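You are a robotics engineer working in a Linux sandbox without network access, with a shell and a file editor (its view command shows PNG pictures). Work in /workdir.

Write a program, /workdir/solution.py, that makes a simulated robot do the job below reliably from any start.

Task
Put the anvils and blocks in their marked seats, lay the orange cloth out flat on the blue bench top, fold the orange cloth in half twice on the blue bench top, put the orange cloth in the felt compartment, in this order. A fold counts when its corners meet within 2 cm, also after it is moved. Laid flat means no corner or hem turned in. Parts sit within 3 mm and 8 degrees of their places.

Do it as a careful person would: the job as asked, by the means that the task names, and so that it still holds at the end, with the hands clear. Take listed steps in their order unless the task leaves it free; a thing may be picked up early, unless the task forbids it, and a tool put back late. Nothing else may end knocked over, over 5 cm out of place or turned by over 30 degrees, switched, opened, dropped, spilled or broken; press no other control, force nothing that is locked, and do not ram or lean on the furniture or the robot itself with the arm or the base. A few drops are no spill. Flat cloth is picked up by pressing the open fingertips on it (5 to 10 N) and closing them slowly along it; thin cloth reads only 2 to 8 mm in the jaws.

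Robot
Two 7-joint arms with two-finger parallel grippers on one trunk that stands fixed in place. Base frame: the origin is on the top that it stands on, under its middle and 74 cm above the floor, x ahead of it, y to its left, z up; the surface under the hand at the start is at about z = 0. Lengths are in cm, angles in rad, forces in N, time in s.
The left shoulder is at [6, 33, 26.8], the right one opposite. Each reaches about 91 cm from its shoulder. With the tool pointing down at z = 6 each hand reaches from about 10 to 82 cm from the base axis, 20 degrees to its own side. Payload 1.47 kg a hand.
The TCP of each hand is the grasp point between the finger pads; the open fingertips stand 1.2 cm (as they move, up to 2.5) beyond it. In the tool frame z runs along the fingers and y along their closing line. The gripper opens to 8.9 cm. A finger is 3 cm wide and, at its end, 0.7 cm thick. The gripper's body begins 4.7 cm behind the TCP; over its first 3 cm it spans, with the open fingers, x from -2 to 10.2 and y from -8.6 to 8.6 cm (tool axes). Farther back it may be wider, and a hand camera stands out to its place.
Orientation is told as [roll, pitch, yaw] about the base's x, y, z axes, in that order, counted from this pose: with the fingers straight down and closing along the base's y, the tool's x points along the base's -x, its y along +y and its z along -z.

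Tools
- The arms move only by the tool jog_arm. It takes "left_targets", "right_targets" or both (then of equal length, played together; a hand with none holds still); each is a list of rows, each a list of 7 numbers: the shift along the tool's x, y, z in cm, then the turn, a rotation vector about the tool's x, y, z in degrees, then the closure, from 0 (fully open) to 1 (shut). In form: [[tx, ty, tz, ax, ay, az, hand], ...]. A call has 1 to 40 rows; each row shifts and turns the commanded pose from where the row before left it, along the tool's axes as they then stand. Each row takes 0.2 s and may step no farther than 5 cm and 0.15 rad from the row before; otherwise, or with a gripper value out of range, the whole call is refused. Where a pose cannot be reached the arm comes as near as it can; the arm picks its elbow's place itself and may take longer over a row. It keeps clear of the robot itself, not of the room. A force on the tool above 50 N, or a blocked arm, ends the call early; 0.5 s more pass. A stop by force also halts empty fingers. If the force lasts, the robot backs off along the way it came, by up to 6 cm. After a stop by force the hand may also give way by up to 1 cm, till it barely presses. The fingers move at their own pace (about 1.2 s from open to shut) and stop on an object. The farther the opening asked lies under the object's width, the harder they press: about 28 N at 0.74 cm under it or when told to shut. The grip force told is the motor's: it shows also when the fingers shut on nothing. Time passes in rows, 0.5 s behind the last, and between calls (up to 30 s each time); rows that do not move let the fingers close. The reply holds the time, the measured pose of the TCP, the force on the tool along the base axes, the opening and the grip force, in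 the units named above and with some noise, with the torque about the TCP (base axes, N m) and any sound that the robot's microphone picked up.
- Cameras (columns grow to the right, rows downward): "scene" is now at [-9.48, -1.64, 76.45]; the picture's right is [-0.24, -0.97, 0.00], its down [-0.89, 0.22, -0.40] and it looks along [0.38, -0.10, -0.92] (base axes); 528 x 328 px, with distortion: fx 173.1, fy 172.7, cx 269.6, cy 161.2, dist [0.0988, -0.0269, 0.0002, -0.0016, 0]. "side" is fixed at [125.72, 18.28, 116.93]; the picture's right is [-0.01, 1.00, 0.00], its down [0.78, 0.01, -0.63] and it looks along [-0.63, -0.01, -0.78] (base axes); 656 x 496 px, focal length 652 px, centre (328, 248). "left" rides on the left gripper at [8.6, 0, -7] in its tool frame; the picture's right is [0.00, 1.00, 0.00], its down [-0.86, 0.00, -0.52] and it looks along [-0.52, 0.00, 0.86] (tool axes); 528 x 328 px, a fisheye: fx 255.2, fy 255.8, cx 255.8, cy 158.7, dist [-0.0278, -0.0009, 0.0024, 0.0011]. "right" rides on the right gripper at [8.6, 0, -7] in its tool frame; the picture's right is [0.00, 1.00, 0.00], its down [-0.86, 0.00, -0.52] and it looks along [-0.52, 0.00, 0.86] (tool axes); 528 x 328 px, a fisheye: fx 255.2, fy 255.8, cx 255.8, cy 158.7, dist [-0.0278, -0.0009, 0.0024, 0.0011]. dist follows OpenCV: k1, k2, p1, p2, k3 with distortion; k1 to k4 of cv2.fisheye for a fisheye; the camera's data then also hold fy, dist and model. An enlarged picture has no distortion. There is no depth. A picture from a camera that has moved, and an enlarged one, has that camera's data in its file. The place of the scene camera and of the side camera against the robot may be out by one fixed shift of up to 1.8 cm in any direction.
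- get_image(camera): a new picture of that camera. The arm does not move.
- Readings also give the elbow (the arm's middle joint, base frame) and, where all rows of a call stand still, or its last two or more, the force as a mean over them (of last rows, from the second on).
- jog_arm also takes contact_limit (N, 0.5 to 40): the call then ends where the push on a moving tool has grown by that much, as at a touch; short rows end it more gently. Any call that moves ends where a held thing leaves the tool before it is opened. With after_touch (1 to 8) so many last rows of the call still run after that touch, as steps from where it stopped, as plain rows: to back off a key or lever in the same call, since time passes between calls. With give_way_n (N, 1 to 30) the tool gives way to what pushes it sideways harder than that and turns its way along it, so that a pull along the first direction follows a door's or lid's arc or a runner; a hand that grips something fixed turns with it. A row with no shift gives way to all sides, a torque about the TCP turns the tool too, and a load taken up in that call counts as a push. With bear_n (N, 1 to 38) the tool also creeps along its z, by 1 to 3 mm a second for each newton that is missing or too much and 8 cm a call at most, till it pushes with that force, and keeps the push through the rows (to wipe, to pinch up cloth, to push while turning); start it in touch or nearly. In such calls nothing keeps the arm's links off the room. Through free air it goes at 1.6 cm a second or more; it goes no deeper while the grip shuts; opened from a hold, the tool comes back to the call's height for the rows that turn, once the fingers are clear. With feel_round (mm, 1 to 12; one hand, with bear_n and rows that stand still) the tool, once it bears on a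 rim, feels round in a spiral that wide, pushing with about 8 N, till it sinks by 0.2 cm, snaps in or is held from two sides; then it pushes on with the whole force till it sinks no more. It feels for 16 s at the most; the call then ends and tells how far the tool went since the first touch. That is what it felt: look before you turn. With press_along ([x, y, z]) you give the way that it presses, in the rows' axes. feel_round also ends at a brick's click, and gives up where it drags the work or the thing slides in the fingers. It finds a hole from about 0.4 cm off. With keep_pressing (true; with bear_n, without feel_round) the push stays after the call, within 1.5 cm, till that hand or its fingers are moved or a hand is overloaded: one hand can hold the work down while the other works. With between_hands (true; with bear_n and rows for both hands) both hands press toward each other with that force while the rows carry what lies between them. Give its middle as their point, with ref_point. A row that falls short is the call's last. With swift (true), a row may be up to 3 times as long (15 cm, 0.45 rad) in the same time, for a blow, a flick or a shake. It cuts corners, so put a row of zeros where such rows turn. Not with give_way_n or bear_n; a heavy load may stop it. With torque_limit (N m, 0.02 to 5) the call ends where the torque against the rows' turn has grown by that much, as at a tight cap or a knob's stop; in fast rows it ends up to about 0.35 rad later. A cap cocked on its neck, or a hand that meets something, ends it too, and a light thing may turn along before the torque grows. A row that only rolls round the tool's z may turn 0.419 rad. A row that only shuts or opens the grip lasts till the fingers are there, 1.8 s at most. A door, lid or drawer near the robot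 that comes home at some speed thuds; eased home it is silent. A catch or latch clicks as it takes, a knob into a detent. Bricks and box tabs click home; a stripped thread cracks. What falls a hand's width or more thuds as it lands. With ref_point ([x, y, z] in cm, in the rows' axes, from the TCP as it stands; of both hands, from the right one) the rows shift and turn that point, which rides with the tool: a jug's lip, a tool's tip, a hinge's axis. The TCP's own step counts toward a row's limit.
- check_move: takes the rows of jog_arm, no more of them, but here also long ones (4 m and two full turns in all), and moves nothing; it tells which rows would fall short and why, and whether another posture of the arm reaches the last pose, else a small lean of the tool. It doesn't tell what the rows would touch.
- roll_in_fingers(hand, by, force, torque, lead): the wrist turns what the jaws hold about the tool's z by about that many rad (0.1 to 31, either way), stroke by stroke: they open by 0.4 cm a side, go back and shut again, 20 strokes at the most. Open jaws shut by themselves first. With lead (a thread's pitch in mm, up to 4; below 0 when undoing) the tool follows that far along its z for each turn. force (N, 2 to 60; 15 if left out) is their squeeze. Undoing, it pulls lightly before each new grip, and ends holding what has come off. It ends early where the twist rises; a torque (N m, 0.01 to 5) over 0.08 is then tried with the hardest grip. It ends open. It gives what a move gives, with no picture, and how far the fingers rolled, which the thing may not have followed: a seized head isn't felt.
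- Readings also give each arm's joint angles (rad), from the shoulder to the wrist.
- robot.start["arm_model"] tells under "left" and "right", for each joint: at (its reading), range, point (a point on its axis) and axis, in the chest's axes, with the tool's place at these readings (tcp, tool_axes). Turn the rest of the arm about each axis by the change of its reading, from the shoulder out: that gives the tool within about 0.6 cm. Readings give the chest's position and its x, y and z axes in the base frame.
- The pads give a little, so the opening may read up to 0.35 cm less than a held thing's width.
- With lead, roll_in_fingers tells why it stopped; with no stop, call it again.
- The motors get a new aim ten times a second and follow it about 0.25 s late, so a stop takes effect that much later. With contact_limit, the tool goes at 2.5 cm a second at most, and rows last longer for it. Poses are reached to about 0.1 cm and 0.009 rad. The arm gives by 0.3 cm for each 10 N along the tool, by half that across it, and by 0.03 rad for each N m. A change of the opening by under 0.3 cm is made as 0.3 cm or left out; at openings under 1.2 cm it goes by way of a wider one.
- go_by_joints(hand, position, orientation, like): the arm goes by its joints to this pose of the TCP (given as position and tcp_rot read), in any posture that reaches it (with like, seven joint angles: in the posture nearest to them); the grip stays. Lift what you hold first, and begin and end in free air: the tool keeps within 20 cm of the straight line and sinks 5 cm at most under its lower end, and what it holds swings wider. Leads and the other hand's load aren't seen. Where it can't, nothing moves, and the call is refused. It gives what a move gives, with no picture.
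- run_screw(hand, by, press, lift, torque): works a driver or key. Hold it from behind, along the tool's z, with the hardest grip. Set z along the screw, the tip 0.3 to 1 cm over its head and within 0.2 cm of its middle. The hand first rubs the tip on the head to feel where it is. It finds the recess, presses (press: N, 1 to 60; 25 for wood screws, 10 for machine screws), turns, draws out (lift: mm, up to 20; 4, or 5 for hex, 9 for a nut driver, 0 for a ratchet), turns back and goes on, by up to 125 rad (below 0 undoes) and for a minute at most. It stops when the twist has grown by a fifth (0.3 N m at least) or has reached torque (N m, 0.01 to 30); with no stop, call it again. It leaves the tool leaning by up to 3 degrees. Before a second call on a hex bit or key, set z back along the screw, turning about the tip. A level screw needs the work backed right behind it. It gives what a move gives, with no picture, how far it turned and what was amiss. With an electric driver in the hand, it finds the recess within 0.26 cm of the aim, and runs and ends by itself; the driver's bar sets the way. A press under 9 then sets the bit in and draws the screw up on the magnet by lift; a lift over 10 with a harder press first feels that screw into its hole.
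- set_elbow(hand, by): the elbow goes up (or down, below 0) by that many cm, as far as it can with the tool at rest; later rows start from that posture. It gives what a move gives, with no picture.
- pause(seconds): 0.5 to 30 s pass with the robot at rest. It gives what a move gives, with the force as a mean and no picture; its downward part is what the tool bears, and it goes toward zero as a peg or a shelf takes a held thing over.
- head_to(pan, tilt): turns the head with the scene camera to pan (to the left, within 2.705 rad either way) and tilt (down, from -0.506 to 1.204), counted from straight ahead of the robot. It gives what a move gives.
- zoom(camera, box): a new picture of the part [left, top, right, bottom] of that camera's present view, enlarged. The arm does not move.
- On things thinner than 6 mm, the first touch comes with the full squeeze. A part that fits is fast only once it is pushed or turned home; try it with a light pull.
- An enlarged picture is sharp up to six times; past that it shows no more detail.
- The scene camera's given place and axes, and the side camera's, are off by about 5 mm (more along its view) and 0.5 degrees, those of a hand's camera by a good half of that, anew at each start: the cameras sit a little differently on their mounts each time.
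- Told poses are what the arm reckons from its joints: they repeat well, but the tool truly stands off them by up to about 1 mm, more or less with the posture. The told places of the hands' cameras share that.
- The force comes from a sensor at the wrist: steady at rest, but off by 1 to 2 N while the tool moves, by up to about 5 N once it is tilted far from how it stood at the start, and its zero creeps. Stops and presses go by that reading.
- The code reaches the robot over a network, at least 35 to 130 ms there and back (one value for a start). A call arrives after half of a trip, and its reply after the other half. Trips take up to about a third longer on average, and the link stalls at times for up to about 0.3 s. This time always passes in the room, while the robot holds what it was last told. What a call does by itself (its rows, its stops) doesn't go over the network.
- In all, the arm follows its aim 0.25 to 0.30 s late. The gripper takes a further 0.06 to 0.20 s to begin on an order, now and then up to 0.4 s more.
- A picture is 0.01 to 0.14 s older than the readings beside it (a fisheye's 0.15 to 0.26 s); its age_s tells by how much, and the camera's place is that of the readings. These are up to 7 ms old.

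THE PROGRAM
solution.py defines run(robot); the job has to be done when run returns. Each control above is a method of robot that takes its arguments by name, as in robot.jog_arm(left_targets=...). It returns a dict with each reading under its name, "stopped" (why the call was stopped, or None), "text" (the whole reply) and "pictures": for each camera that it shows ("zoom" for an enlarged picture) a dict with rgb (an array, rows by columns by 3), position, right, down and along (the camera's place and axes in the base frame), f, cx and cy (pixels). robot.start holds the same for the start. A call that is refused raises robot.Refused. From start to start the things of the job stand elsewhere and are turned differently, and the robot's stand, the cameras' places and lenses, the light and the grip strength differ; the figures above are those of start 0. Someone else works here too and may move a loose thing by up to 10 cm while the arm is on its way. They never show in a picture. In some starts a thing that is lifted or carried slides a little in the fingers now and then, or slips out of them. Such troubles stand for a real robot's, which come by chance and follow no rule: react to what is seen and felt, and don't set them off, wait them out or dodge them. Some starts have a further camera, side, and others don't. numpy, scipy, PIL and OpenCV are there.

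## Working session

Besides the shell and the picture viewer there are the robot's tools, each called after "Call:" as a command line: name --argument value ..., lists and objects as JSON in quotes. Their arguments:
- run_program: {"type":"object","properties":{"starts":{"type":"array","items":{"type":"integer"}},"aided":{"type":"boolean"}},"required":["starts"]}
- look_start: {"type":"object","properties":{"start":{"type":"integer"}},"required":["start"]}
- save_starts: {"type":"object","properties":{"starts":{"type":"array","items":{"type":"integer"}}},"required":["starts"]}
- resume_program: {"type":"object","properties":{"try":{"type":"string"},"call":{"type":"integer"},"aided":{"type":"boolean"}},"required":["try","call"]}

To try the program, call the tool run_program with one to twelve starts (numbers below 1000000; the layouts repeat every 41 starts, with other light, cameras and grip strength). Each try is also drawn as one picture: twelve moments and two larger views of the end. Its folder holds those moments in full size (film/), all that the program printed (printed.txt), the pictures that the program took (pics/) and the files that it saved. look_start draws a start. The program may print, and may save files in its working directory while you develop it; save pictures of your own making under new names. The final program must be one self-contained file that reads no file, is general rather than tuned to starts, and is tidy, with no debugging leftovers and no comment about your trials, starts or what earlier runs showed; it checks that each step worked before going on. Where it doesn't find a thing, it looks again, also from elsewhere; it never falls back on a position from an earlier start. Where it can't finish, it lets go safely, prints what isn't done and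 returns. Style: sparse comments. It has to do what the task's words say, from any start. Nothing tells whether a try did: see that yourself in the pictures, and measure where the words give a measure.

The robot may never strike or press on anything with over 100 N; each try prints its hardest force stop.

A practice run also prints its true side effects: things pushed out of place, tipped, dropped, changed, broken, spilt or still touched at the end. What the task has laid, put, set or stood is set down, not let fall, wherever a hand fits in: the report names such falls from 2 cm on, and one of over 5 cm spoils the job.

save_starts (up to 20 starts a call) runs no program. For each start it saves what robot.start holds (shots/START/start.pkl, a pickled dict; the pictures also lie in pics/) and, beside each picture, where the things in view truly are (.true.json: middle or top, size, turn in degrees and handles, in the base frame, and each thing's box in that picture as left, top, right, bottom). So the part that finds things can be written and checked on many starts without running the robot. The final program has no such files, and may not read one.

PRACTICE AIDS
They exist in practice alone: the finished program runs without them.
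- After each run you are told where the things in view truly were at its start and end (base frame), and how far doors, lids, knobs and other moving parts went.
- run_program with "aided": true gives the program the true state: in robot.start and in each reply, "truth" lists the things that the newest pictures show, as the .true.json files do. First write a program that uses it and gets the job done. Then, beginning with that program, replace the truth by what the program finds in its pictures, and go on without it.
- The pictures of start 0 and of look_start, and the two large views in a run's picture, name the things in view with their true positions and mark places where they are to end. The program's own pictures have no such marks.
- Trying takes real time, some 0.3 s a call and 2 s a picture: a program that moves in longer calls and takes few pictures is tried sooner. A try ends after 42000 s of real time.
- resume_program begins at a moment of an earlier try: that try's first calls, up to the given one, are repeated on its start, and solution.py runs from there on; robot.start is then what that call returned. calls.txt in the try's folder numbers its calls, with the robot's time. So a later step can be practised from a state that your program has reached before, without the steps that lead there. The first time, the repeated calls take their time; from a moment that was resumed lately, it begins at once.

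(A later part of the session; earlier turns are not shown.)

```bash
cd /workdir/src; cat cloth.py
```

```text
CLOTH_SIDE, LAYER = 31.2, 0.11
GAPE, FINGER_IN, ON_HEM = 4.3, 1.7, 0.9


def cloth_mask(view, site):
    """The cloth's pixels; against the wood of the case only its full colour tells it apart."""
    tones, pixels = colours(view.rgb), pixel_grid(view.size)[::2, ::2]
    ground = view.on_level(pixels, 0)
    felt = np.all([np.abs(site.case.inv()(view.on_level(pixels, z)) - FELT)[..., :2] < FELT_HALF - 0.3 for z in (FELT[2], CASE_TOP)], (0, 3))
    wood, near = (mask.repeat(2, 0).repeat(2, 1) for mask in
                  (hidden(CASE.placed(site.case), view.pose.p, ground, 0.8) & ~felt, site.bench.depth(ground) > -60))
    plain = is_orange(view.rgb) & near & ~wood
    hue, saturation, value = np.median(tones[:, plain], 1) if plain.sum() > 3000 else (27, 0.72, 0.9)
    full = (np.abs(tones[0] - hue) < 5) & (tones[1] > 0.86 * saturation) & (tones[2] > 0.6 * value) & near
    return ndimage.binary_opening(plain | ndimage.binary_opening(full, np.ones((7, 7))), iterations=2)


class Outline:
    """The cloth's outline on the bench, anticlockwise in even steps; its marks are where it bends."""

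    STEP = 0.25

    def __init__(self, view, pixels, z):
        points = view.on_level(pixels, z) * [1, 1, 0]
        if cv2.contourArea(np.float32(points[:, :2]), True) < 0:
            points = points[::-1]
        points = ndimage.gaussian_filter1d(points, 1.5, 0, mode="wrap")
        way = np.cumsum(norm(points - np.roll(points, 1, 0)))
        steps = np.arange(0, way[-1], self.STEP)
        self.points = np.array([np.interp(steps, way, c, period=way[-1]) for c in points.T]).T
        self.view, self.z = view, z
        self.share, self.middle = area(self.points) / CLOTH_SIDE ** 2, (self.points.min(0) + self.points.max(0)) / 2
        ahead, behind = np.roll(self.points, -8, 0) - self.points, self.points - np.roll(self.points, 8, 0)
        bend = wrap(heading(ahead.T) - heading(behind.T))
        self.marks = np.flatnonzero((bend == ndimage.maximum_filter1d(bend, 21, mode="wrap")) & (bend > 0.3))
        self.corners = max(combinations(self.marks, 4), key=lambda four: area(self.at(four)), default=(0, 1, 2, 3))
        self.sides = list(zip(self.corners, np.roll(self.corners, -1)))

    def at(self, marks):
        return self.points[np.asarray(marks) % len(self.points)]

    def depth(self, point):
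        return cv2.pointPolygonTest(np.float32(self.points[:, :2]), (float(point[0]), float(point[1])), True)

    def edges(self, mark, near=3, far=20):
        """The directions in which the outline leaves a mark, ahead and behind."""
        return unit(self.at([mark + far, mark - far]) - self.at([mark + near, mark - near]))

    def angle(self, mark, near=3, far=20):
        ahead, behind = self.edges(mark, near, far)
        return (heading(behind) - heading(ahead)) % (2 * np.pi)

    def shading(self, mark):
        """How unevenly the cloth is lit just inside a mark."""
        patch = self.at(mark) + (pixel_grid([30, 30]) * 0.1 + 0.6) @ self.edges(mark, 1, 14) + UP * self.z
        tone = np.log(blur(sample(self.view.rgb, self.view.project(patch)).mean(-1), 1.5) + 5)
        return np.hypot(*np.gradient(tone, 0.1)).mean()

    def neatness(self, mark):
        """The log odds that a mark is one of the cloth's own corners, lying flat."""
        bluntness = max(self.angle(mark, 0, 5) - 1.85, 0)
        return 1.8 - 3.8 * bluntness - 2 * abs(self.angle(mark, 2, 12) - np.pi / 2) - 4 * self.shading(mark)

    def length(self, first, last):
        return norm(self.at(last) - self.at(first))

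    def facing(self, first, last):
        return unit(np.cross(self.at(last) - self.at(first), UP))

    def stretch(self, first, last):
        return self.at(first + np.arange((last - first) % len(self.points) + 1))

    def waviness(self, first, last):
        return np.abs((self.stretch(first, last) - self.at(first)) @ self.facing(first, last)).max()

    def is_rectangle(self, long, short, tolerance):
        lengths = sorted(self.length(*side) for side in self.sides)
        return (np.abs(np.subtract(lengths, [short, short, long, long])).max() < tolerance
                and max(self.waviness(*side) for side in self.sides) < tolerance)

    def faulty_corners(self, bluntest):
        """Those corners of the best fitting square that the cloth does not fill, each with its diagonal."""
        yaw = np.angle(sum(np.exp(4j * heading(self.facing(*side))) for side in self.sides)) / 4
        ways, points, faults = np.array([level(yaw + k * np.pi / 2) for k in range(4)]), self.points - self.middle, []
        for pair in zip(ways, np.roll(ways, 1, 0)):
            corner, diagonal = np.percentile(points @ np.transpose(pair), 86, 0) @ pair, unit(sum(pair))
            mark = (points @ diagonal).argmax()
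            if (corner - points[mark]) @ diagonal > 1.4 or self.angle(mark, 0, 8) > bluntest:
                faults.append((self.middle + corner, diagonal))
        return faults

    def is_flat(self, bluntest):
        return self.share > 0.95 and self.is_rectangle(CLOTH_SIDE - 0.4, CLOTH_SIDE - 0.4, 1.4) and not self.faulty_corners(bluntest)


def upright_reach(height):
    return np.sqrt(62.5 ** 2 - height ** 2) + 7.4


def lean_to_reach(shoulder, tips, stretch=0.0):
    """How far, and which way, the fingers must lean outward to get to a place."""
    out = at_height(tips - shoulder, 0)
    return unit(out) * max(norm(out) - upright_reach(tips[2]) - stretch, 0) / 26


def hands_apart(tools, shoulders):
    balls, radii = np.array([[0, 0, -11], [0, 0, -22], [8, 0, -10]]), np.array([5.5, 5.0, 2.9])
    gaps = norm(tools["left"](balls)[:, None] - tools["right"](balls)) - radii - radii[:, None]
    forearms = [norm((np.linspace(tools[h].p, shoulders[h], 30) - tools[OTHER[h]](balls[1]))[:, :2]).min() for h in HANDS]
    return gaps.min() > 0.5 and min(forearms) > 10.5


def glide(waypoints, pace=3.4):
    """Stations along the waypoints, smoothed over the time of one swing of the hanging cloth."""
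    way = np.r_[0, np.cumsum(norm(np.diff(waypoints, axis=0) * [1, 1, 1, 28, 3]) + 1e-6)]
    steps = np.clip(np.arange(-2, way[-1] // pace + 5) * way[-1] / (way[-1] // pace + 1), 0, way[-1])
    return np.array([np.convolve(np.interp(steps, way, c), np.ones(4) / 4, "valid") for c in np.transpose(waypoints)]).T


class Hold:
    """One pinch, or two side by side, that move as one.

    A pinch is given by its mouth, where the inner finger stands, and the way from there to the outer finger.
    A station is the mouths' middle, the heading of that way, and how much each hand is still turned to its own.
    """

    def __init__(self, rig, pinches, cameras, gape, sweep=1):
        self.rig, self.hands, self.gape, self.sweep = rig, list(pinches), gape, sweep
        self.depth, self.pinching = gape + ON_HEM, self.hands
        middle, outward = np.mean(list(pinches.values()), 0)
        line = pinches["left"][0] - middle if len(pinches) == 2 else np.cross(UP, outward)
        self.side = np.sign(np.cross(outward, line)[2])
        self.span, self.ground = 2 * norm(pinches["left"][0] - middle), middle[2]
        self.station = np.array([*middle, heading(line) - self.side * np.pi / 2, 1])
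        self.yaws = {h: -camera * self.side * np.pi / 2 for h, camera in zip(pinches, cameras)}
        self.skews = {h: wrap(heading(way) - self.station[3]) for h, (_, way) in pinches.items()}
        self.rise, self.descent, self.idle, self.neat, self.trusts = [], [], {}, False, {}

    def widen(self, by):
        self.gape, self.depth = self.gape + by, self.depth + by
        self.station[:3] -= by * level(self.station[3])

    def at(self, point, z, outward=None):
        spin = 0 if outward is None else wrap(heading(outward) - self.station[3])
        return np.array([*at_height(point, z), self.station[3] + spin, 0])

    def mouth(self, hand, station):
        return station[:3] + level(station[3] + self.side * np.pi / 2) * SIDE[hand] * self.span / 2

    def tools(self, station):
        tools = {}
        for h in self.hands:
            tips, yaw = self.mouth(h, station), station[3] + station[4] * self.skews[h] + self.yaws[h]
            tools[h] = tips_at(tips, tool_axes(yaw, lean_to_reach(self.rig.shoulder[h], tips)))
        return tools

    def jaws(self, hand, width):
        """The tool at the present station with both fingertips down; for reach it may only lean sideways."""
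        facing = self.station[3] + self.station[4] * self.skews[hand]
        mouth, outward, sideways = self.mouth(hand, self.station), level(facing), level(facing + np.pi / 2)
        need = max((lean_to_reach(self.rig.shoulder[hand], mouth + outward * by, 0.7) for by in (0, self.sweep * self.gape / 2)), key=norm)
        roll = np.clip(need @ need / (need @ sideways + 1e-9), -0.6, 0.6)
        tips = mouth + outward * self.sweep * width / 2 + UP * 1.4 * abs(roll)
        return tips_at(tips, tool_axes(facing + self.yaws[hand], sideways * roll), width)

    def hang(self, top):
        shares = [[0, 0, 0.1, 0, 0], [0.1, 0.1, 0.35, 0.1, 0.3], [0.75, 0.75, 1, 0.9, 1], [1] * 5]
        self.rise = list(self.station + (top - self.station) * shares)
        return self

    def lay(self, end, forward, drop, travel):
        """Plan to hang the cloth up, drop long, and to draw it out over travel to the end."""
        steep = min(drop - 6, travel - 11)
        self.descent = [self.at(end - forward * left, z, forward) for left, z in ((steep + 4, steep + 3), (3, 3), (0, 2.5))]
        return self.hang(self.at(end - forward * travel, drop + 4.5, forward))

    def feasible(self, obstacles):
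        rig, stations = self.rig, glide([self.station, *self.rise, *self.descent], 6)
        path = [{h: self.jaws(h, self.gape) for h in self.hands}] + [self.tools(s) for s in stations]
        for h, tool in path[0].items():
            twists = np.unwrap([rig.wrist_turn(h, tools[h]) for tools in path])
            leans = [norm(tool_lean(tools[h].R)) for tools in path]
            nearest = min(norm((tools[h].p - rig.shoulder[h])[:2]) for tools in path)
            if np.abs(twists).max() > (2.8 if self.span > 16 else 3.45 if self.span else 2.97) or leans[0] > 0.36 or max(leans) > 0.7 or nearest < 25.5:
                debug("no", h, np.abs(twists).max(), leans[0], max(leans), nearest)
                return False
            if gap(obstacles, tool(gripper_points(self.gape)) + UP * 0.8) < 0.5:
                debug("no", h, "gap")
                return False
        return len(self.hands) == 1 or all(hands_apart(tools, rig.shoulder) for tools in path)


class ClothWork:
    """Looking at the cloth, pinching it, carrying it and setting it down."""

    def __init__(self, site):
        self.site, self.rig = site, site.rig
        self.along, self.across = site.case.R[:, 0], site.case.R[:, 1]
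        self.obstacles = CASE.placed(site.case) + ROBOT_FEET
        shoulder = site.case.inv()(self.rig.shoulder["right"])
        self.middle = site.case([max(shoulder[0] + 55.5, 17) + CLOTH_SIDE / 2, shoulder[1] + 7, 0])
        self.last_seen, self.missed = self.place(6, -5), []
        self.brink = self.find_brink(self.look_from_above(self.place(0, -20), 20), -5)
        debug("brink", self.brink, site.case.inv()(self.middle))

    def place(self, along, across):
        return self.middle + along * self.along + across * self.across

    def way(self, degrees):
        return level(heading(self.along) + np.radians(degrees))

    def look_from_above(self, middle, radius):
        rig, height = self.rig, min(1.6 * radius + 6, 45)
        out = at_height(middle + (0.3 * height - 6.5) * self.across - rig.shoulder["left"], 0)
        over = at_height(rig.shoulder["left"] + unit(out) * np.clip(norm(out), 22, upright_reach(height)), height)
        aside = self.site.case([-8 if norm(middle - self.site.case.p) < 16 else 4, -19, 21])
        goals = {"left": Pose(over, tool_axes(heading(-self.across))), "right": Pose(aside, tool_axes(heading(self.way(225))))}
        if not rig.move({h: rig.route(h, goal, 10) for h, goal in goals.items()}, FULL_OPEN, step=4.8, swing=0.14, rest=2):
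            for hand in HANDS[::-1]:
                rig.travel(hand, goals[hand])
        return rig.close_up("left", at_height(middle, 0), radius)

    def find_brink(self, view, spot):
        """How far across the bench its free edge lies: at the first marked change of colour, going outward."""
        offsets = np.arange(-17, -40, -0.05)
        strip = self.place(spot + np.arange(-7, 12, 0.5)[:, None], offsets[:, None, None])
        pixels = view.project(strip)
        clear = view.inside(pixels) & ~sample(ndimage.binary_dilation(cloth_mask(view, self.site), iterations=5), pixels)
        clear &= ~hidden(view.fingers, view.pose.p, strip, 0.4)
        tones = np.log(sample(blur(view.rgb, 1), pixels) + 10)
        steps = np.where(clear[4:] & clear[:-4], norm(tones[4:] - tones[:-4]), 0)
        steps = np.percentile(ndimage.gaussian_filter1d(steps, 3, 0), 60, 1)
        marked = (steps == ndimage.maximum_filter1d(steps, 21)) & (steps > max(0.3 * steps.max(), 0.035))
        if not marked.any():
            raise Trouble("the bench's edge was not found")
        debug("steps", steps[marked].round(3), np.median(steps))
        return offsets[marked.argmax() + 2]

    def look(self, radius=25, z=0.2):
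        """The cloth's whole outline, looked for first where it was left."""
        spots = [self.last_seen, self.place(12, -8), self.site.case(FELT), self.place(5, 18), self.place(28, 5)]
        for _ in range(8):
            if not spots:
                break
            view = self.look_from_above(spots.pop(0), radius)
            found = blobs(cloth_mask(view, self.site))
            outline = found and Outline(view, found[0], z)
            if outline and outline.share > 0.04:
                debug("look", dict(keep=1, view=view, outline=outline.points, case=self.site.case, z=z), outline.share * 973.44, np.array([(outline.length(*s), outline.waviness(*s), outline.angle(s[0], 0, 8)) for s in outline.sides]).T.round(1).tolist(), cloth_truth(self))
                self.last_seen = outline.middle
                if in_sight(view, outline.points + UP * z, 4).mean() > 0.995:
                    return outline
                spots.insert(0, outline.middle)
            radius = 29
        raise Trouble("the cloth was not found")

    def first_feasible(self, holds):
        for hold in holds:
            if sum(norm(hold.station[:3] - place) < 1.5 for place in self.missed) < 2 and hold.feasible(self.obstacles):
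                return hold

    def touch_down(self, hold, width, routes):
        """Follow the routes down until the fingertips just bear."""
        rig = self.rig
        hold.idle = {h: rig.force(h)[2] for h in routes}
        if not rig.move(routes, width, step=4.8, swing=0.14, rest=2):
            raise Trouble("the fingers did not get down to the bench")
        for _ in range(3):
            light = [h for h in routes if rig.force(h)[2] - hold.idle[h] < 1]
            if light:
                rig.stroke({h: [UP * -0.18] * 3 for h in light}, [width] * 3)
        debug("down", {h: (rig.force(h), np.array(rig.state[h + "_wrist_torque"]) @ rig.pose(h).R) for h in routes}, list(hold.idle.values()))

    def press_on(self, hold, width):
        tools = {h: hold.jaws(h, width) for h in hold.pinching}
        self.touch_down(hold, width, {h: self.rig.route(h, tool.shifted(UP * 3), 11) + [tool.shifted(UP * z) for z in (1.6, 0.8, 0.3, -0.06)]
                                      for h, tool in tools.items()})

    def knead(self, hold, widths, force, shifts=None):
        """Work the jaws under a steady push while each inner fingertip keeps its place, but for the shifts."""
        rig, ways = self.rig, {}
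        for h in hold.pinching:
            start = hold.jaws(h, rig.opening[h]).p + UP * 0.05 * (force + hold.idle[h] - rig.force(h)[2])
            ways[h] = np.array([hold.jaws(h, width).p - start for width in widths]) + (shifts[h] if shifts else 0)
        rig.stroke(ways, list(widths))

    def pinch(self, hold, thickest=2.0):
        """Press the open fingertips on the cloth and close them along it, so that it rises between them in a ridge.

        A ridge that stands across the jaws is let out and made again, of another size.
        """
        rig, hands = self.rig, hold.pinching
        self.missed.append(hold.station[:3].copy())
        for wider in (0, 0.6, -1.0):
            if wider:
                self.unpinch(hold, hold.gape)
                hold.widen(wider)
            self.press_on(hold, hold.gape)
            self.knead(hold, np.r_[np.linspace(hold.gape, 0, int(2 * hold.gape) + 1), 0, 0], 9)
            debug("closed", hold.gape, [(rig.width(h), float(rig.force(h)[2])) for h in hands])
            if max(map(rig.width, hands)) < thickest:
                break
        rig.stroke(dict.fromkeys(hands, np.outer([0.4, 1.0, 1.7], UP)), [0] * 3)
        hold.station[2] += 1.2
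        debug("pinched", [rig.width(h) for h in hands], [round(float(norm(tool_lean(rig.pose(h).R))), 2) for h in hands])
        if min(map(rig.width, hands)) < 1.1 * LAYER:
            self.land(hold, 0)
            self.unpinch(hold, hold.gape)
            raise Trouble("the fingers did not catch the cloth")
        self.missed = []

    def unpinch(self, hold, width):
        """Open under a push, which draws the pinched ridge flat again."""
        lifts = np.outer([0] * 9 + [0.6, 2, 4], UP)
        self.knead(hold, np.r_[0, np.linspace(1.2, width, 6), [width] * 5], 5, dict.fromkeys(hold.pinching, lifts))

    def holds(self, hand):
        return self.rig.opening[hand] == 0 and self.rig.width(hand) > 0.6 * LAYER

    def follow(self, hold, stations, **options):
        path = [hold.tools(s) for s in stations]
        arrived = self.rig.move({h: [tools[h] for tools in path] for h in hold.hands}, step=4.9, swing=0.145, **options)
        hold.station = stations[-1 if arrived else np.argmin([norm(tools["left"].p - self.rig.pose("left").p) for tools in path])]
        return arrived

    def carry(self, hold, waypoints, pace=3.4, **options):
        if not self.follow(hold, glide([hold.station, *waypoints], pace), **options) or not all(map(self.holds, hold.hands)):
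            debug("lost", hold.station, [self.rig.width(h) for h in hold.hands])
            self.put_down(hold)
            raise Trouble("the cloth did not stay in the fingers")
        debug("peek", self, hold.station[:3], [self.rig.width(h) for h in hold.hands])

    def put_down(self, hold):
        """Lower what is still held onto the free part of the bench."""
        if any(map(self.holds, hold.hands)):
            spot, height = hold.station[:3], hold.station[2]
            if height > 13 or any(gap(self.obstacles, tool(gripper_points(6))) < 1 for tool in hold.tools(hold.at(spot, 1.5)).values()):
                spot = self.place(0, 10)
            self.follow(hold, glide([hold.station, hold.at(spot, min(height, 12)), hold.at(spot, 1.5)]))
        self.last_seen = hold.station[:3]

    def land(self, hold, back=0.6):
        """Set the pinches down a little backward, so that the edge before them lies outward."""
        way = UP * (hold.station[2] - hold.ground) + back * level(hold.station[3])
        hold.station = hold.station - np.r_[way, 0, 0]
        self.touch_down(hold, 0, {h: [hold.jaws(h, 0).shifted(way * s - UP * 0.03) for s in (0.75, 0.45, 0.2, 0)] for h in hold.pinching})

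    def let_go(self):
        """Open the shut hands and draw them back; one that is pitched over rises as its lower finger comes down."""
        widths, back = np.array([1.5, 3, 4.5, 6, 6, 6, 6, 6]), np.array([0, 0, 0, 0, 0, 0, 1, 3])
        axes = {h: self.rig.pose(h).R for h in HANDS if self.rig.opening[h] == 0}
        if axes:
            self.rig.stroke({h: np.outer(widths * (0.02 + abs(R[2, 1]) / 2), UP) - np.outer(back, R[:, 2]) for h, R in axes.items()}, list(widths))
```

```bash
cd /workdir/src; cat fold.py
```

```text
BITE, SLACK, CARRY_PITCH = 2.6, 0.5, 0.8
TRAIN = 24.1
V = dict(bias=0.3, over=1.3)


def clasp_pose(tips, outward, pitch, width=0.0):
    """The right hand pitched over to take a hem between its jaws; tips is the end of the lower pad."""
    axes = tool_axes(heading(outward) - np.pi / 2, -outward * pitch)
    return tips_at(tips + axes[:, 1] * np.sign(axes[2, 1]) * width / 2, axes, width)


class EndHold(Hold):
    """The end of the once folded cloth: the left hand pinches its closed corner, the right clasps its open one."""

    def __init__(self, rig, corner, outward, width, gape=3.9):
        mouths = [corner - outward * (gape + ON_HEM) + np.cross(outward, UP) * by for by in (width - FINGER_IN, FINGER_IN + SLACK)]
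        super().__init__(rig, {h: (mouth, outward) for h, mouth in zip(HANDS, mouths)}, (1, -1), gape)
        self.pinching = ["left"]

    def tools(self, station):
        outward = level(station[3])
        lead = unit(UP * max(station[2], 2) + 2 * outward) * (self.depth - BITE - 0.4)
        return {**super().tools(station), "right": clasp_pose(self.mouth("right", station) + lead, outward, CARRY_PITCH)}


class Folding(Spreading):
    """Spreads the cloth, folds it twice and lays it on the felt.

    For a fold the cloth is hung up by one end, its free half is laid down backward, and the held end is brought forward onto it.
    """

    def side_pinch(self, outline, side, offset):
        """A pinch across one side of the outline, offset along it from its middle."""
        outward, points = outline.facing(*side), outline.stretch(*side)
        spot = outline.at(side).mean(0) + np.cross(UP, outward) * offset
        near = points[np.argsort(norm(np.cross(points - spot, outward)))[:10]]
        return spot + outward * (((near - spot) @ outward).max() - GAPE - ON_HEM), outward

    def turning_point(self, hold, hem, outward):
        return hold.at(hem - outward * (TRAIN - hold.depth), 12, outward)

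    def first_holds(self, outline):
        outward, hem = -self.across, self.place(-1, -5)
        side = max(outline.sides, key=lambda side: outline.facing(*side) @ self.way(-80))
        half = outline.length(*side) / 2 + 0.2 - FINGER_IN
        hold = Hold(self.rig, {h: self.side_pinch(outline, side, SIDE[h] * half) for h in HANDS}, (1, 1), GAPE)
        drop, turning_point = CLOTH_SIDE - hold.depth, self.turning_point(hold, hem, outward)
        yield self.over_brink(hold, outward, drop, [turning_point])
        hold.descent = [hold.at(hem - outward * 9, 12, outward), turning_point]
        yield hold.hang(hold.at(hem + outward * 9, drop + 3.2, outward))

    def free_corner(self, hand, guess, outward, sideways):
        """Where a corner of the cloth's free end lies, and how much of it is cut off."""
        view = self.rig.close_up(hand, guess, 7)
        points = view.on_level(np.argwhere(cloth_mask(view, self.site))[::3, ::-1], 0.2)
        points = points[~hidden(self.obstacles + view.fingers, view.pose.p, points, 0.3)] - guess
        a, b = (points[(np.abs(points) < 6).all(1)] @ np.transpose([outward, sideways])).T
        if len(a) < 200:
            return guess, np.inf
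        aside = np.percentile(b[a > np.percentile(a, 99.9) - 3.5], 99.8)
        ahead = np.percentile(a[b > aside - 3.5], 99.8)
        cut = ahead + aside - np.percentile(a + b, 99.98)
        debug("corner", dict(keep=1, view=view, case=self.site.case), hand, self.site.case.inv()(guess + ahead * outward + aside * sideways), ahead, aside, cut, cloth_truth(self))
        return guess + ahead * outward + aside * sideways, cut

    def free_end(self, hold, bluntest):
        """The left and the right corner that lie before the hands, or None if they are not lying straight."""
        outward, corners = level(hold.station[3]), []
        for h in HANDS:
            sideways = np.cross(UP, outward) * hold.side * SIDE[h]
            guess = at_height(hold.mouth(h, hold.station), 0) + outward * (TRAIN - hold.depth) + sideways * FINGER_IN
            corner, cut = self.free_corner(h if h in hold.pinching else "left", guess, outward, sideways)
            if cut > bluntest or norm(corner - guess) > 4:
                return None
            corners.append(corner - 0.5 * max(cut - 0.7, 0) * sideways)
        return corners if abs(norm(corners[0] - corners[1]) - hold.span - 2 * FINGER_IN) < 2 else None

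    def lay_back(self, hold, bluntest):
        """Hang the cloth up and lay its free half down; gives that half's corners."""
        self.trail, self.held = None, []
        for way_up in (hold.rise, hold.rise[-2:], hold.rise[-2:]):
            self.carry(hold, way_up)
            self.tighten(hold)
            self.carry(hold, hold.descent, 3, rest=3)
            corners = self.free_end(hold, bluntest)
            if corners:
                return corners
            debug("ACT", "re")
        self.follow(hold, glide([hold.station, hold.at(hold.station[:3] - 6 * level(hold.station[3]), 1.5)]))
        raise Trouble("the cloth's free end would not lie straight")

    def bring_over(self, hold, hem, outward, ground):
        """Carry the held end forward until it is at hem, and pin it there."""
        short = hold.depth - V["over"]
        self.carry(hold, [hold.at(hem - outward * (short + by), z, outward) for by, z in ((6.5, 10.5), (1.5, 4.5), (0, 2.1))], 2.2)
        self.trail, self.last_seen, hold.ground = outward, hem - outward * CLOTH_SIDE / 4, ground
        self.land(hold)

    def checked(self, outline, length):
        debug("FOLDED", fold_error(length))
        if not outline.is_rectangle(length, CLOTH_SIDE / 2, 2.4):
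            raise Trouble("the cloth's layers do not lie evenly")
        return outline

    def first_fold(self, hold):
        """The fold is set a little askew, against the way in which the second fold will shift its layers."""
        debug("ACT", "f1")
        self.pinch(hold, 0.8)
        left, right = self.lay_back(hold, 1.4)
        line = unit(left - right)
        self.bring_over(hold, (left + right) / 2 + V["bias"] * line, level(heading(line) - np.pi / 2 + V["bias"] / 15.6), 0)
        self.unpinch(hold, hold.gape + 0.2)
        debug("hand", dict(keep=1, view=self.rig.close_up("left", left, 5), case=self.site.case), cloth_truth(self))
        debug("hand", dict(keep=1, view=self.rig.close_up("right", right, 5), case=self.site.case))
        return self.checked(self.look(20, 0.3), CLOTH_SIDE)

    def slide(self, spot, layers, shift, spin=0.0):
        """Press the open fingertips on the folded cloth and move it over the bench as one piece."""
        rig, facing = self.rig, self.way(170 - np.degrees(max(spin, 0)))
        self.press_on(Hold(rig, {"left": (at_height(spot, (layers + 1) * LAYER / 2), facing)}, [-1], 7.0, sweep=0), 7.0)
        start, shares = rig.pose("left"), np.linspace(0, 1, int(max(norm(shift) / 1.5, abs(spin) / 0.13)) + 5)[1:]
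        rig.move({"left": [Pose(start.p + at_height(shift, 0) * s, turn(UP * spin * s) @ start.R) for s in shares]}, swing=0.149, rest=1)
        debug("slid", rig.force("left"))
        rig.stroke({"left": np.outer([0.5, 1.5, 4], UP)}, [7.0] * 3)

    def open_corner(self, outline):
        """Where the cloth's own corners meet on the side of the case, the way that side faces and its width."""
        edge, end = (max(outline.sides, key=lambda side: outline.facing(*side) @ -way) for way in (self.across, self.along))
        outward = unit(np.cross(outline.facing(*edge), UP) * outline.length(*edge) + outline.facing(*end) * outline.length(*end))
        axes, mark = np.array([outward, np.cross(UP, outward)]), outline.at(end[1])
        points = (outline.points - mark) @ axes.T
        return mark + points[norm(points) < 3.5].max(0) @ axes, outward, np.ptp(points[points[:, 0] > -5, 1])

    def clasp(self, outline, layers, spot, facing, angle, grasp):
        """Slide the open corner off the bench's edge into the right hand's waiting jaws.

        The fingers come in at angle to the cloth's side, and their tips reach grasp along it and across it.
        """
        rig, length = self.rig, 2 * CLOTH_SIDE / layers
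        corner, outward, _ = self.open_corner(outline)
        press, spin = np.array([-3.5 - 0.28 * length, -8.5, 0]), wrap(heading(facing) - heading(outward))
        start = corner + turn(UP * heading(outward)) @ press
        end = self.place(spot, self.brink + 1.2) + turn(UP * heading(facing)) @ press
        self.slide(start, layers, end - start, spin)
        self.last_seen = end + turn(UP * spin) @ (outline.middle - start)
        for _ in range(2):
            outline = self.checked(self.look(8 + 0.4 * length), length)
            self.brink = self.find_brink(outline.view, spot)
            corner, outward, width = self.open_corner(outline)
            inward, back = np.cross(outward, UP), level(heading(outward) + angle)
            tips, start = corner - grasp[0] * outward + grasp[1] * inward, corner + turn(UP * heading(outward)) @ press
            shift = inward * ((self.place(0, self.brink - 0.7) - tips - 1.55 * np.cross(back, UP)) @ self.across) / (inward @ self.across)
            debug("edge", self.brink, self.site.case.inv()(corner), np.degrees(heading(-outward) - heading(self.along)), width, norm(shift))
            waiting = clasp_pose(tips + shift - 1.15 * UP, back, 1.3, 3.5)
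            way = rig.route("right", waiting.shifted(8 * UP - 2.5 * self.across), 14) + [waiting.shifted(-by * self.across) for by in (2.5, 0.8, 0)]
            if not rig.move({"right": way}, 3.5, rest=2):
                raise Trouble("the right hand did not get to the bench's edge")
            debug("waiting", rig.force("right"), rig.state["right_joint angles"], rig.pose("right").p - waiting.p)
            self.slide(start, layers, shift)
            debug("hand", dict(keep=1, view=rig.close_up("right", tips + shift, 5), case=self.site.case), cloth_truth(self))
            widths = [2.8, 2.1, 1.4, 0.7, 0, 0, 0]
            rig.stroke({"right": [clasp_pose(tips + shift + UP * (0.2 - 0.35 * w), back, 1.3, w).p - waiting.p for w in widths]}, widths)
            debug("clasped", rig.width("right"), rig.force("right"))
            if rig.width("right") > (layers / 2 + 0.4) * LAYER:
                return corner + shift, outward, width
            rig.move({"right": waiting}, 3.5, rest=3)
            self.slide(start + shift, layers, -shift)
        raise Trouble("the right hand did not catch the cloth's corner")

    def unclasp(self, outward):
        way = (0, 0.3), (0, 0.6), (0, 0.7), (0.5, 0.7), (1.5, 0.8), (2.5, 0.9), (3.5, 1.1), (4.3, 2), (4.5, 6)
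        self.rig.stroke({"right": [outward * by + UP * z for by, z in way]}, [2.0] * len(way))

    def second_fold(self, outline):
        debug("ACT", "f2")
        rig, outward = self.rig, -self.along
        hold = EndHold(rig, *self.clasp(outline, 2, -1, self.way(196), 0, (BITE, FINGER_IN)))
        rig.move({"right": hold.tools(hold.station)["right"]})
        self.pinch(hold, 0.9)
        drop, hem, start = CLOTH_SIDE - hold.depth, self.place(-11, 0), hold.station[:3]
        hold.rise = [hold.at(start, 8), hold.at(0.7 * start + 0.3 * hem, drop + 1.5), hold.at(hem + outward * 4, drop + 1.5, outward)]
        hold.descent = [hold.at(hem - outward * by, drop - down, outward) for by, down in ((2, 3), (9, 8.5))] + [self.turning_point(hold, hem, outward)]
        closed, corner = self.lay_back(hold, 2.2)
        line = unit(closed - corner)
        outward = np.cross(line, UP) * hold.side
        self.bring_over(hold, corner + line * (hold.span / 2 + FINGER_IN + SLACK), outward, 2 * LAYER)
        tips = corner - (BITE + 0.15) * outward + (FINGER_IN + SLACK / 2) * line + 1.1 * UP
        rig.move({"right": clasp_pose(tips, outward, CARRY_PITCH)}, step=0.6)
        debug("peek", self, tips, rig.force("right"), self.site.case.inv()(rig.state["right_elbow"]))
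        self.unclasp(outward)
        debug("hand", dict(keep=1, view=rig.close_up("right", corner, 5), case=self.site.case), cloth_truth(self), fold_error(15))
        self.unpinch(hold, hold.gape - 0.6)
        return self.checked(self.look(14, 0.3), CLOTH_SIDE / 2)

    def stow(self, outline):
        """Take the packet by its four corners, so that they stay together, and lay it on the felt."""
        debug("ACT", "st")
        rig, felt, outward = self.rig, self.site.case(FELT), self.way(-45)
        corner, facing, _ = self.clasp(outline, 4, -9, self.way(188), np.pi / 4, (2.3, 2.3))
        back, drop = level(heading(facing) + np.pi / 4), 18
        rig.move({"left": rig.route("left", Pose(self.place(-3, 12) + 28 * UP, tool_axes(heading(-self.across))))})
        up = [clasp_pose(corner - back * by + UP * z, back, pitch) for by, z, pitch in ((5, 5, 1.0), (14, drop, 0.5), (14, drop + 9, 0.45))]
        over, down = ([clasp_pose(felt + outward * by + UP * z, outward, 0.45) for by, z in way] for way in
                      (((-4, drop + 7), (-10, drop + 4), (-10.5, drop + 1.5)), ((-6, drop - 1.6), (2, 9), (6.3, 3.4), (7.7, 1.6))))
        self.trail = None
        for way, step, rest in ((up, 2.5, 0), (over, 2, 3), (down, 1.5, 1)):
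            arrived = rig.move({"right": way}, step=step, rest=rest)
            self.last_seen = rig.pose("right").p
            debug("peek", self, rig.pose("right").p, rig.width("right"), rig.force("right"))
            if not (arrived and self.holds("right")):
                if self.holds("right") and self.last_seen[2] > 9:
                    rig.move({"right": rig.route("right", clasp_pose(self.place(-8, -5) + 2 * UP, back, 0.45), drop + 9)}, step=2.5)
                raise Trouble("the cloth did not get to the felt")
        self.unclasp(outward)
        debug("hand", dict(keep=1, view=rig.close_up("right", felt + 10 * outward, 5), case=self.site.case), cloth_truth(self), fold_error(15))
        self.last_seen = felt
        outline = self.checked(self.look(14, FELT[2] + 0.3), CLOTH_SIDE / 2)
        debug("STOWED", np.abs(self.site.case.inv()(outline.points) - FELT).max(0), fold_error(15))
        if np.any(np.abs(self.site.case.inv()(outline.points) - FELT)[:, :2] > FELT_HALF + 0.3):
            raise Trouble("the cloth is not inside the felt compartment")

    def run(self):
        for _ in range(6):
            hold = self.spread(lambda outline: self.first_feasible(self.first_holds(outline)))
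            try:
                return self.stow(self.second_fold(self.first_fold(hold)))
            except Trouble as trouble:
                debug("TROUBLE", str(trouble))
                self.let_go()
        raise Trouble("the cloth could not be folded and put away")
```

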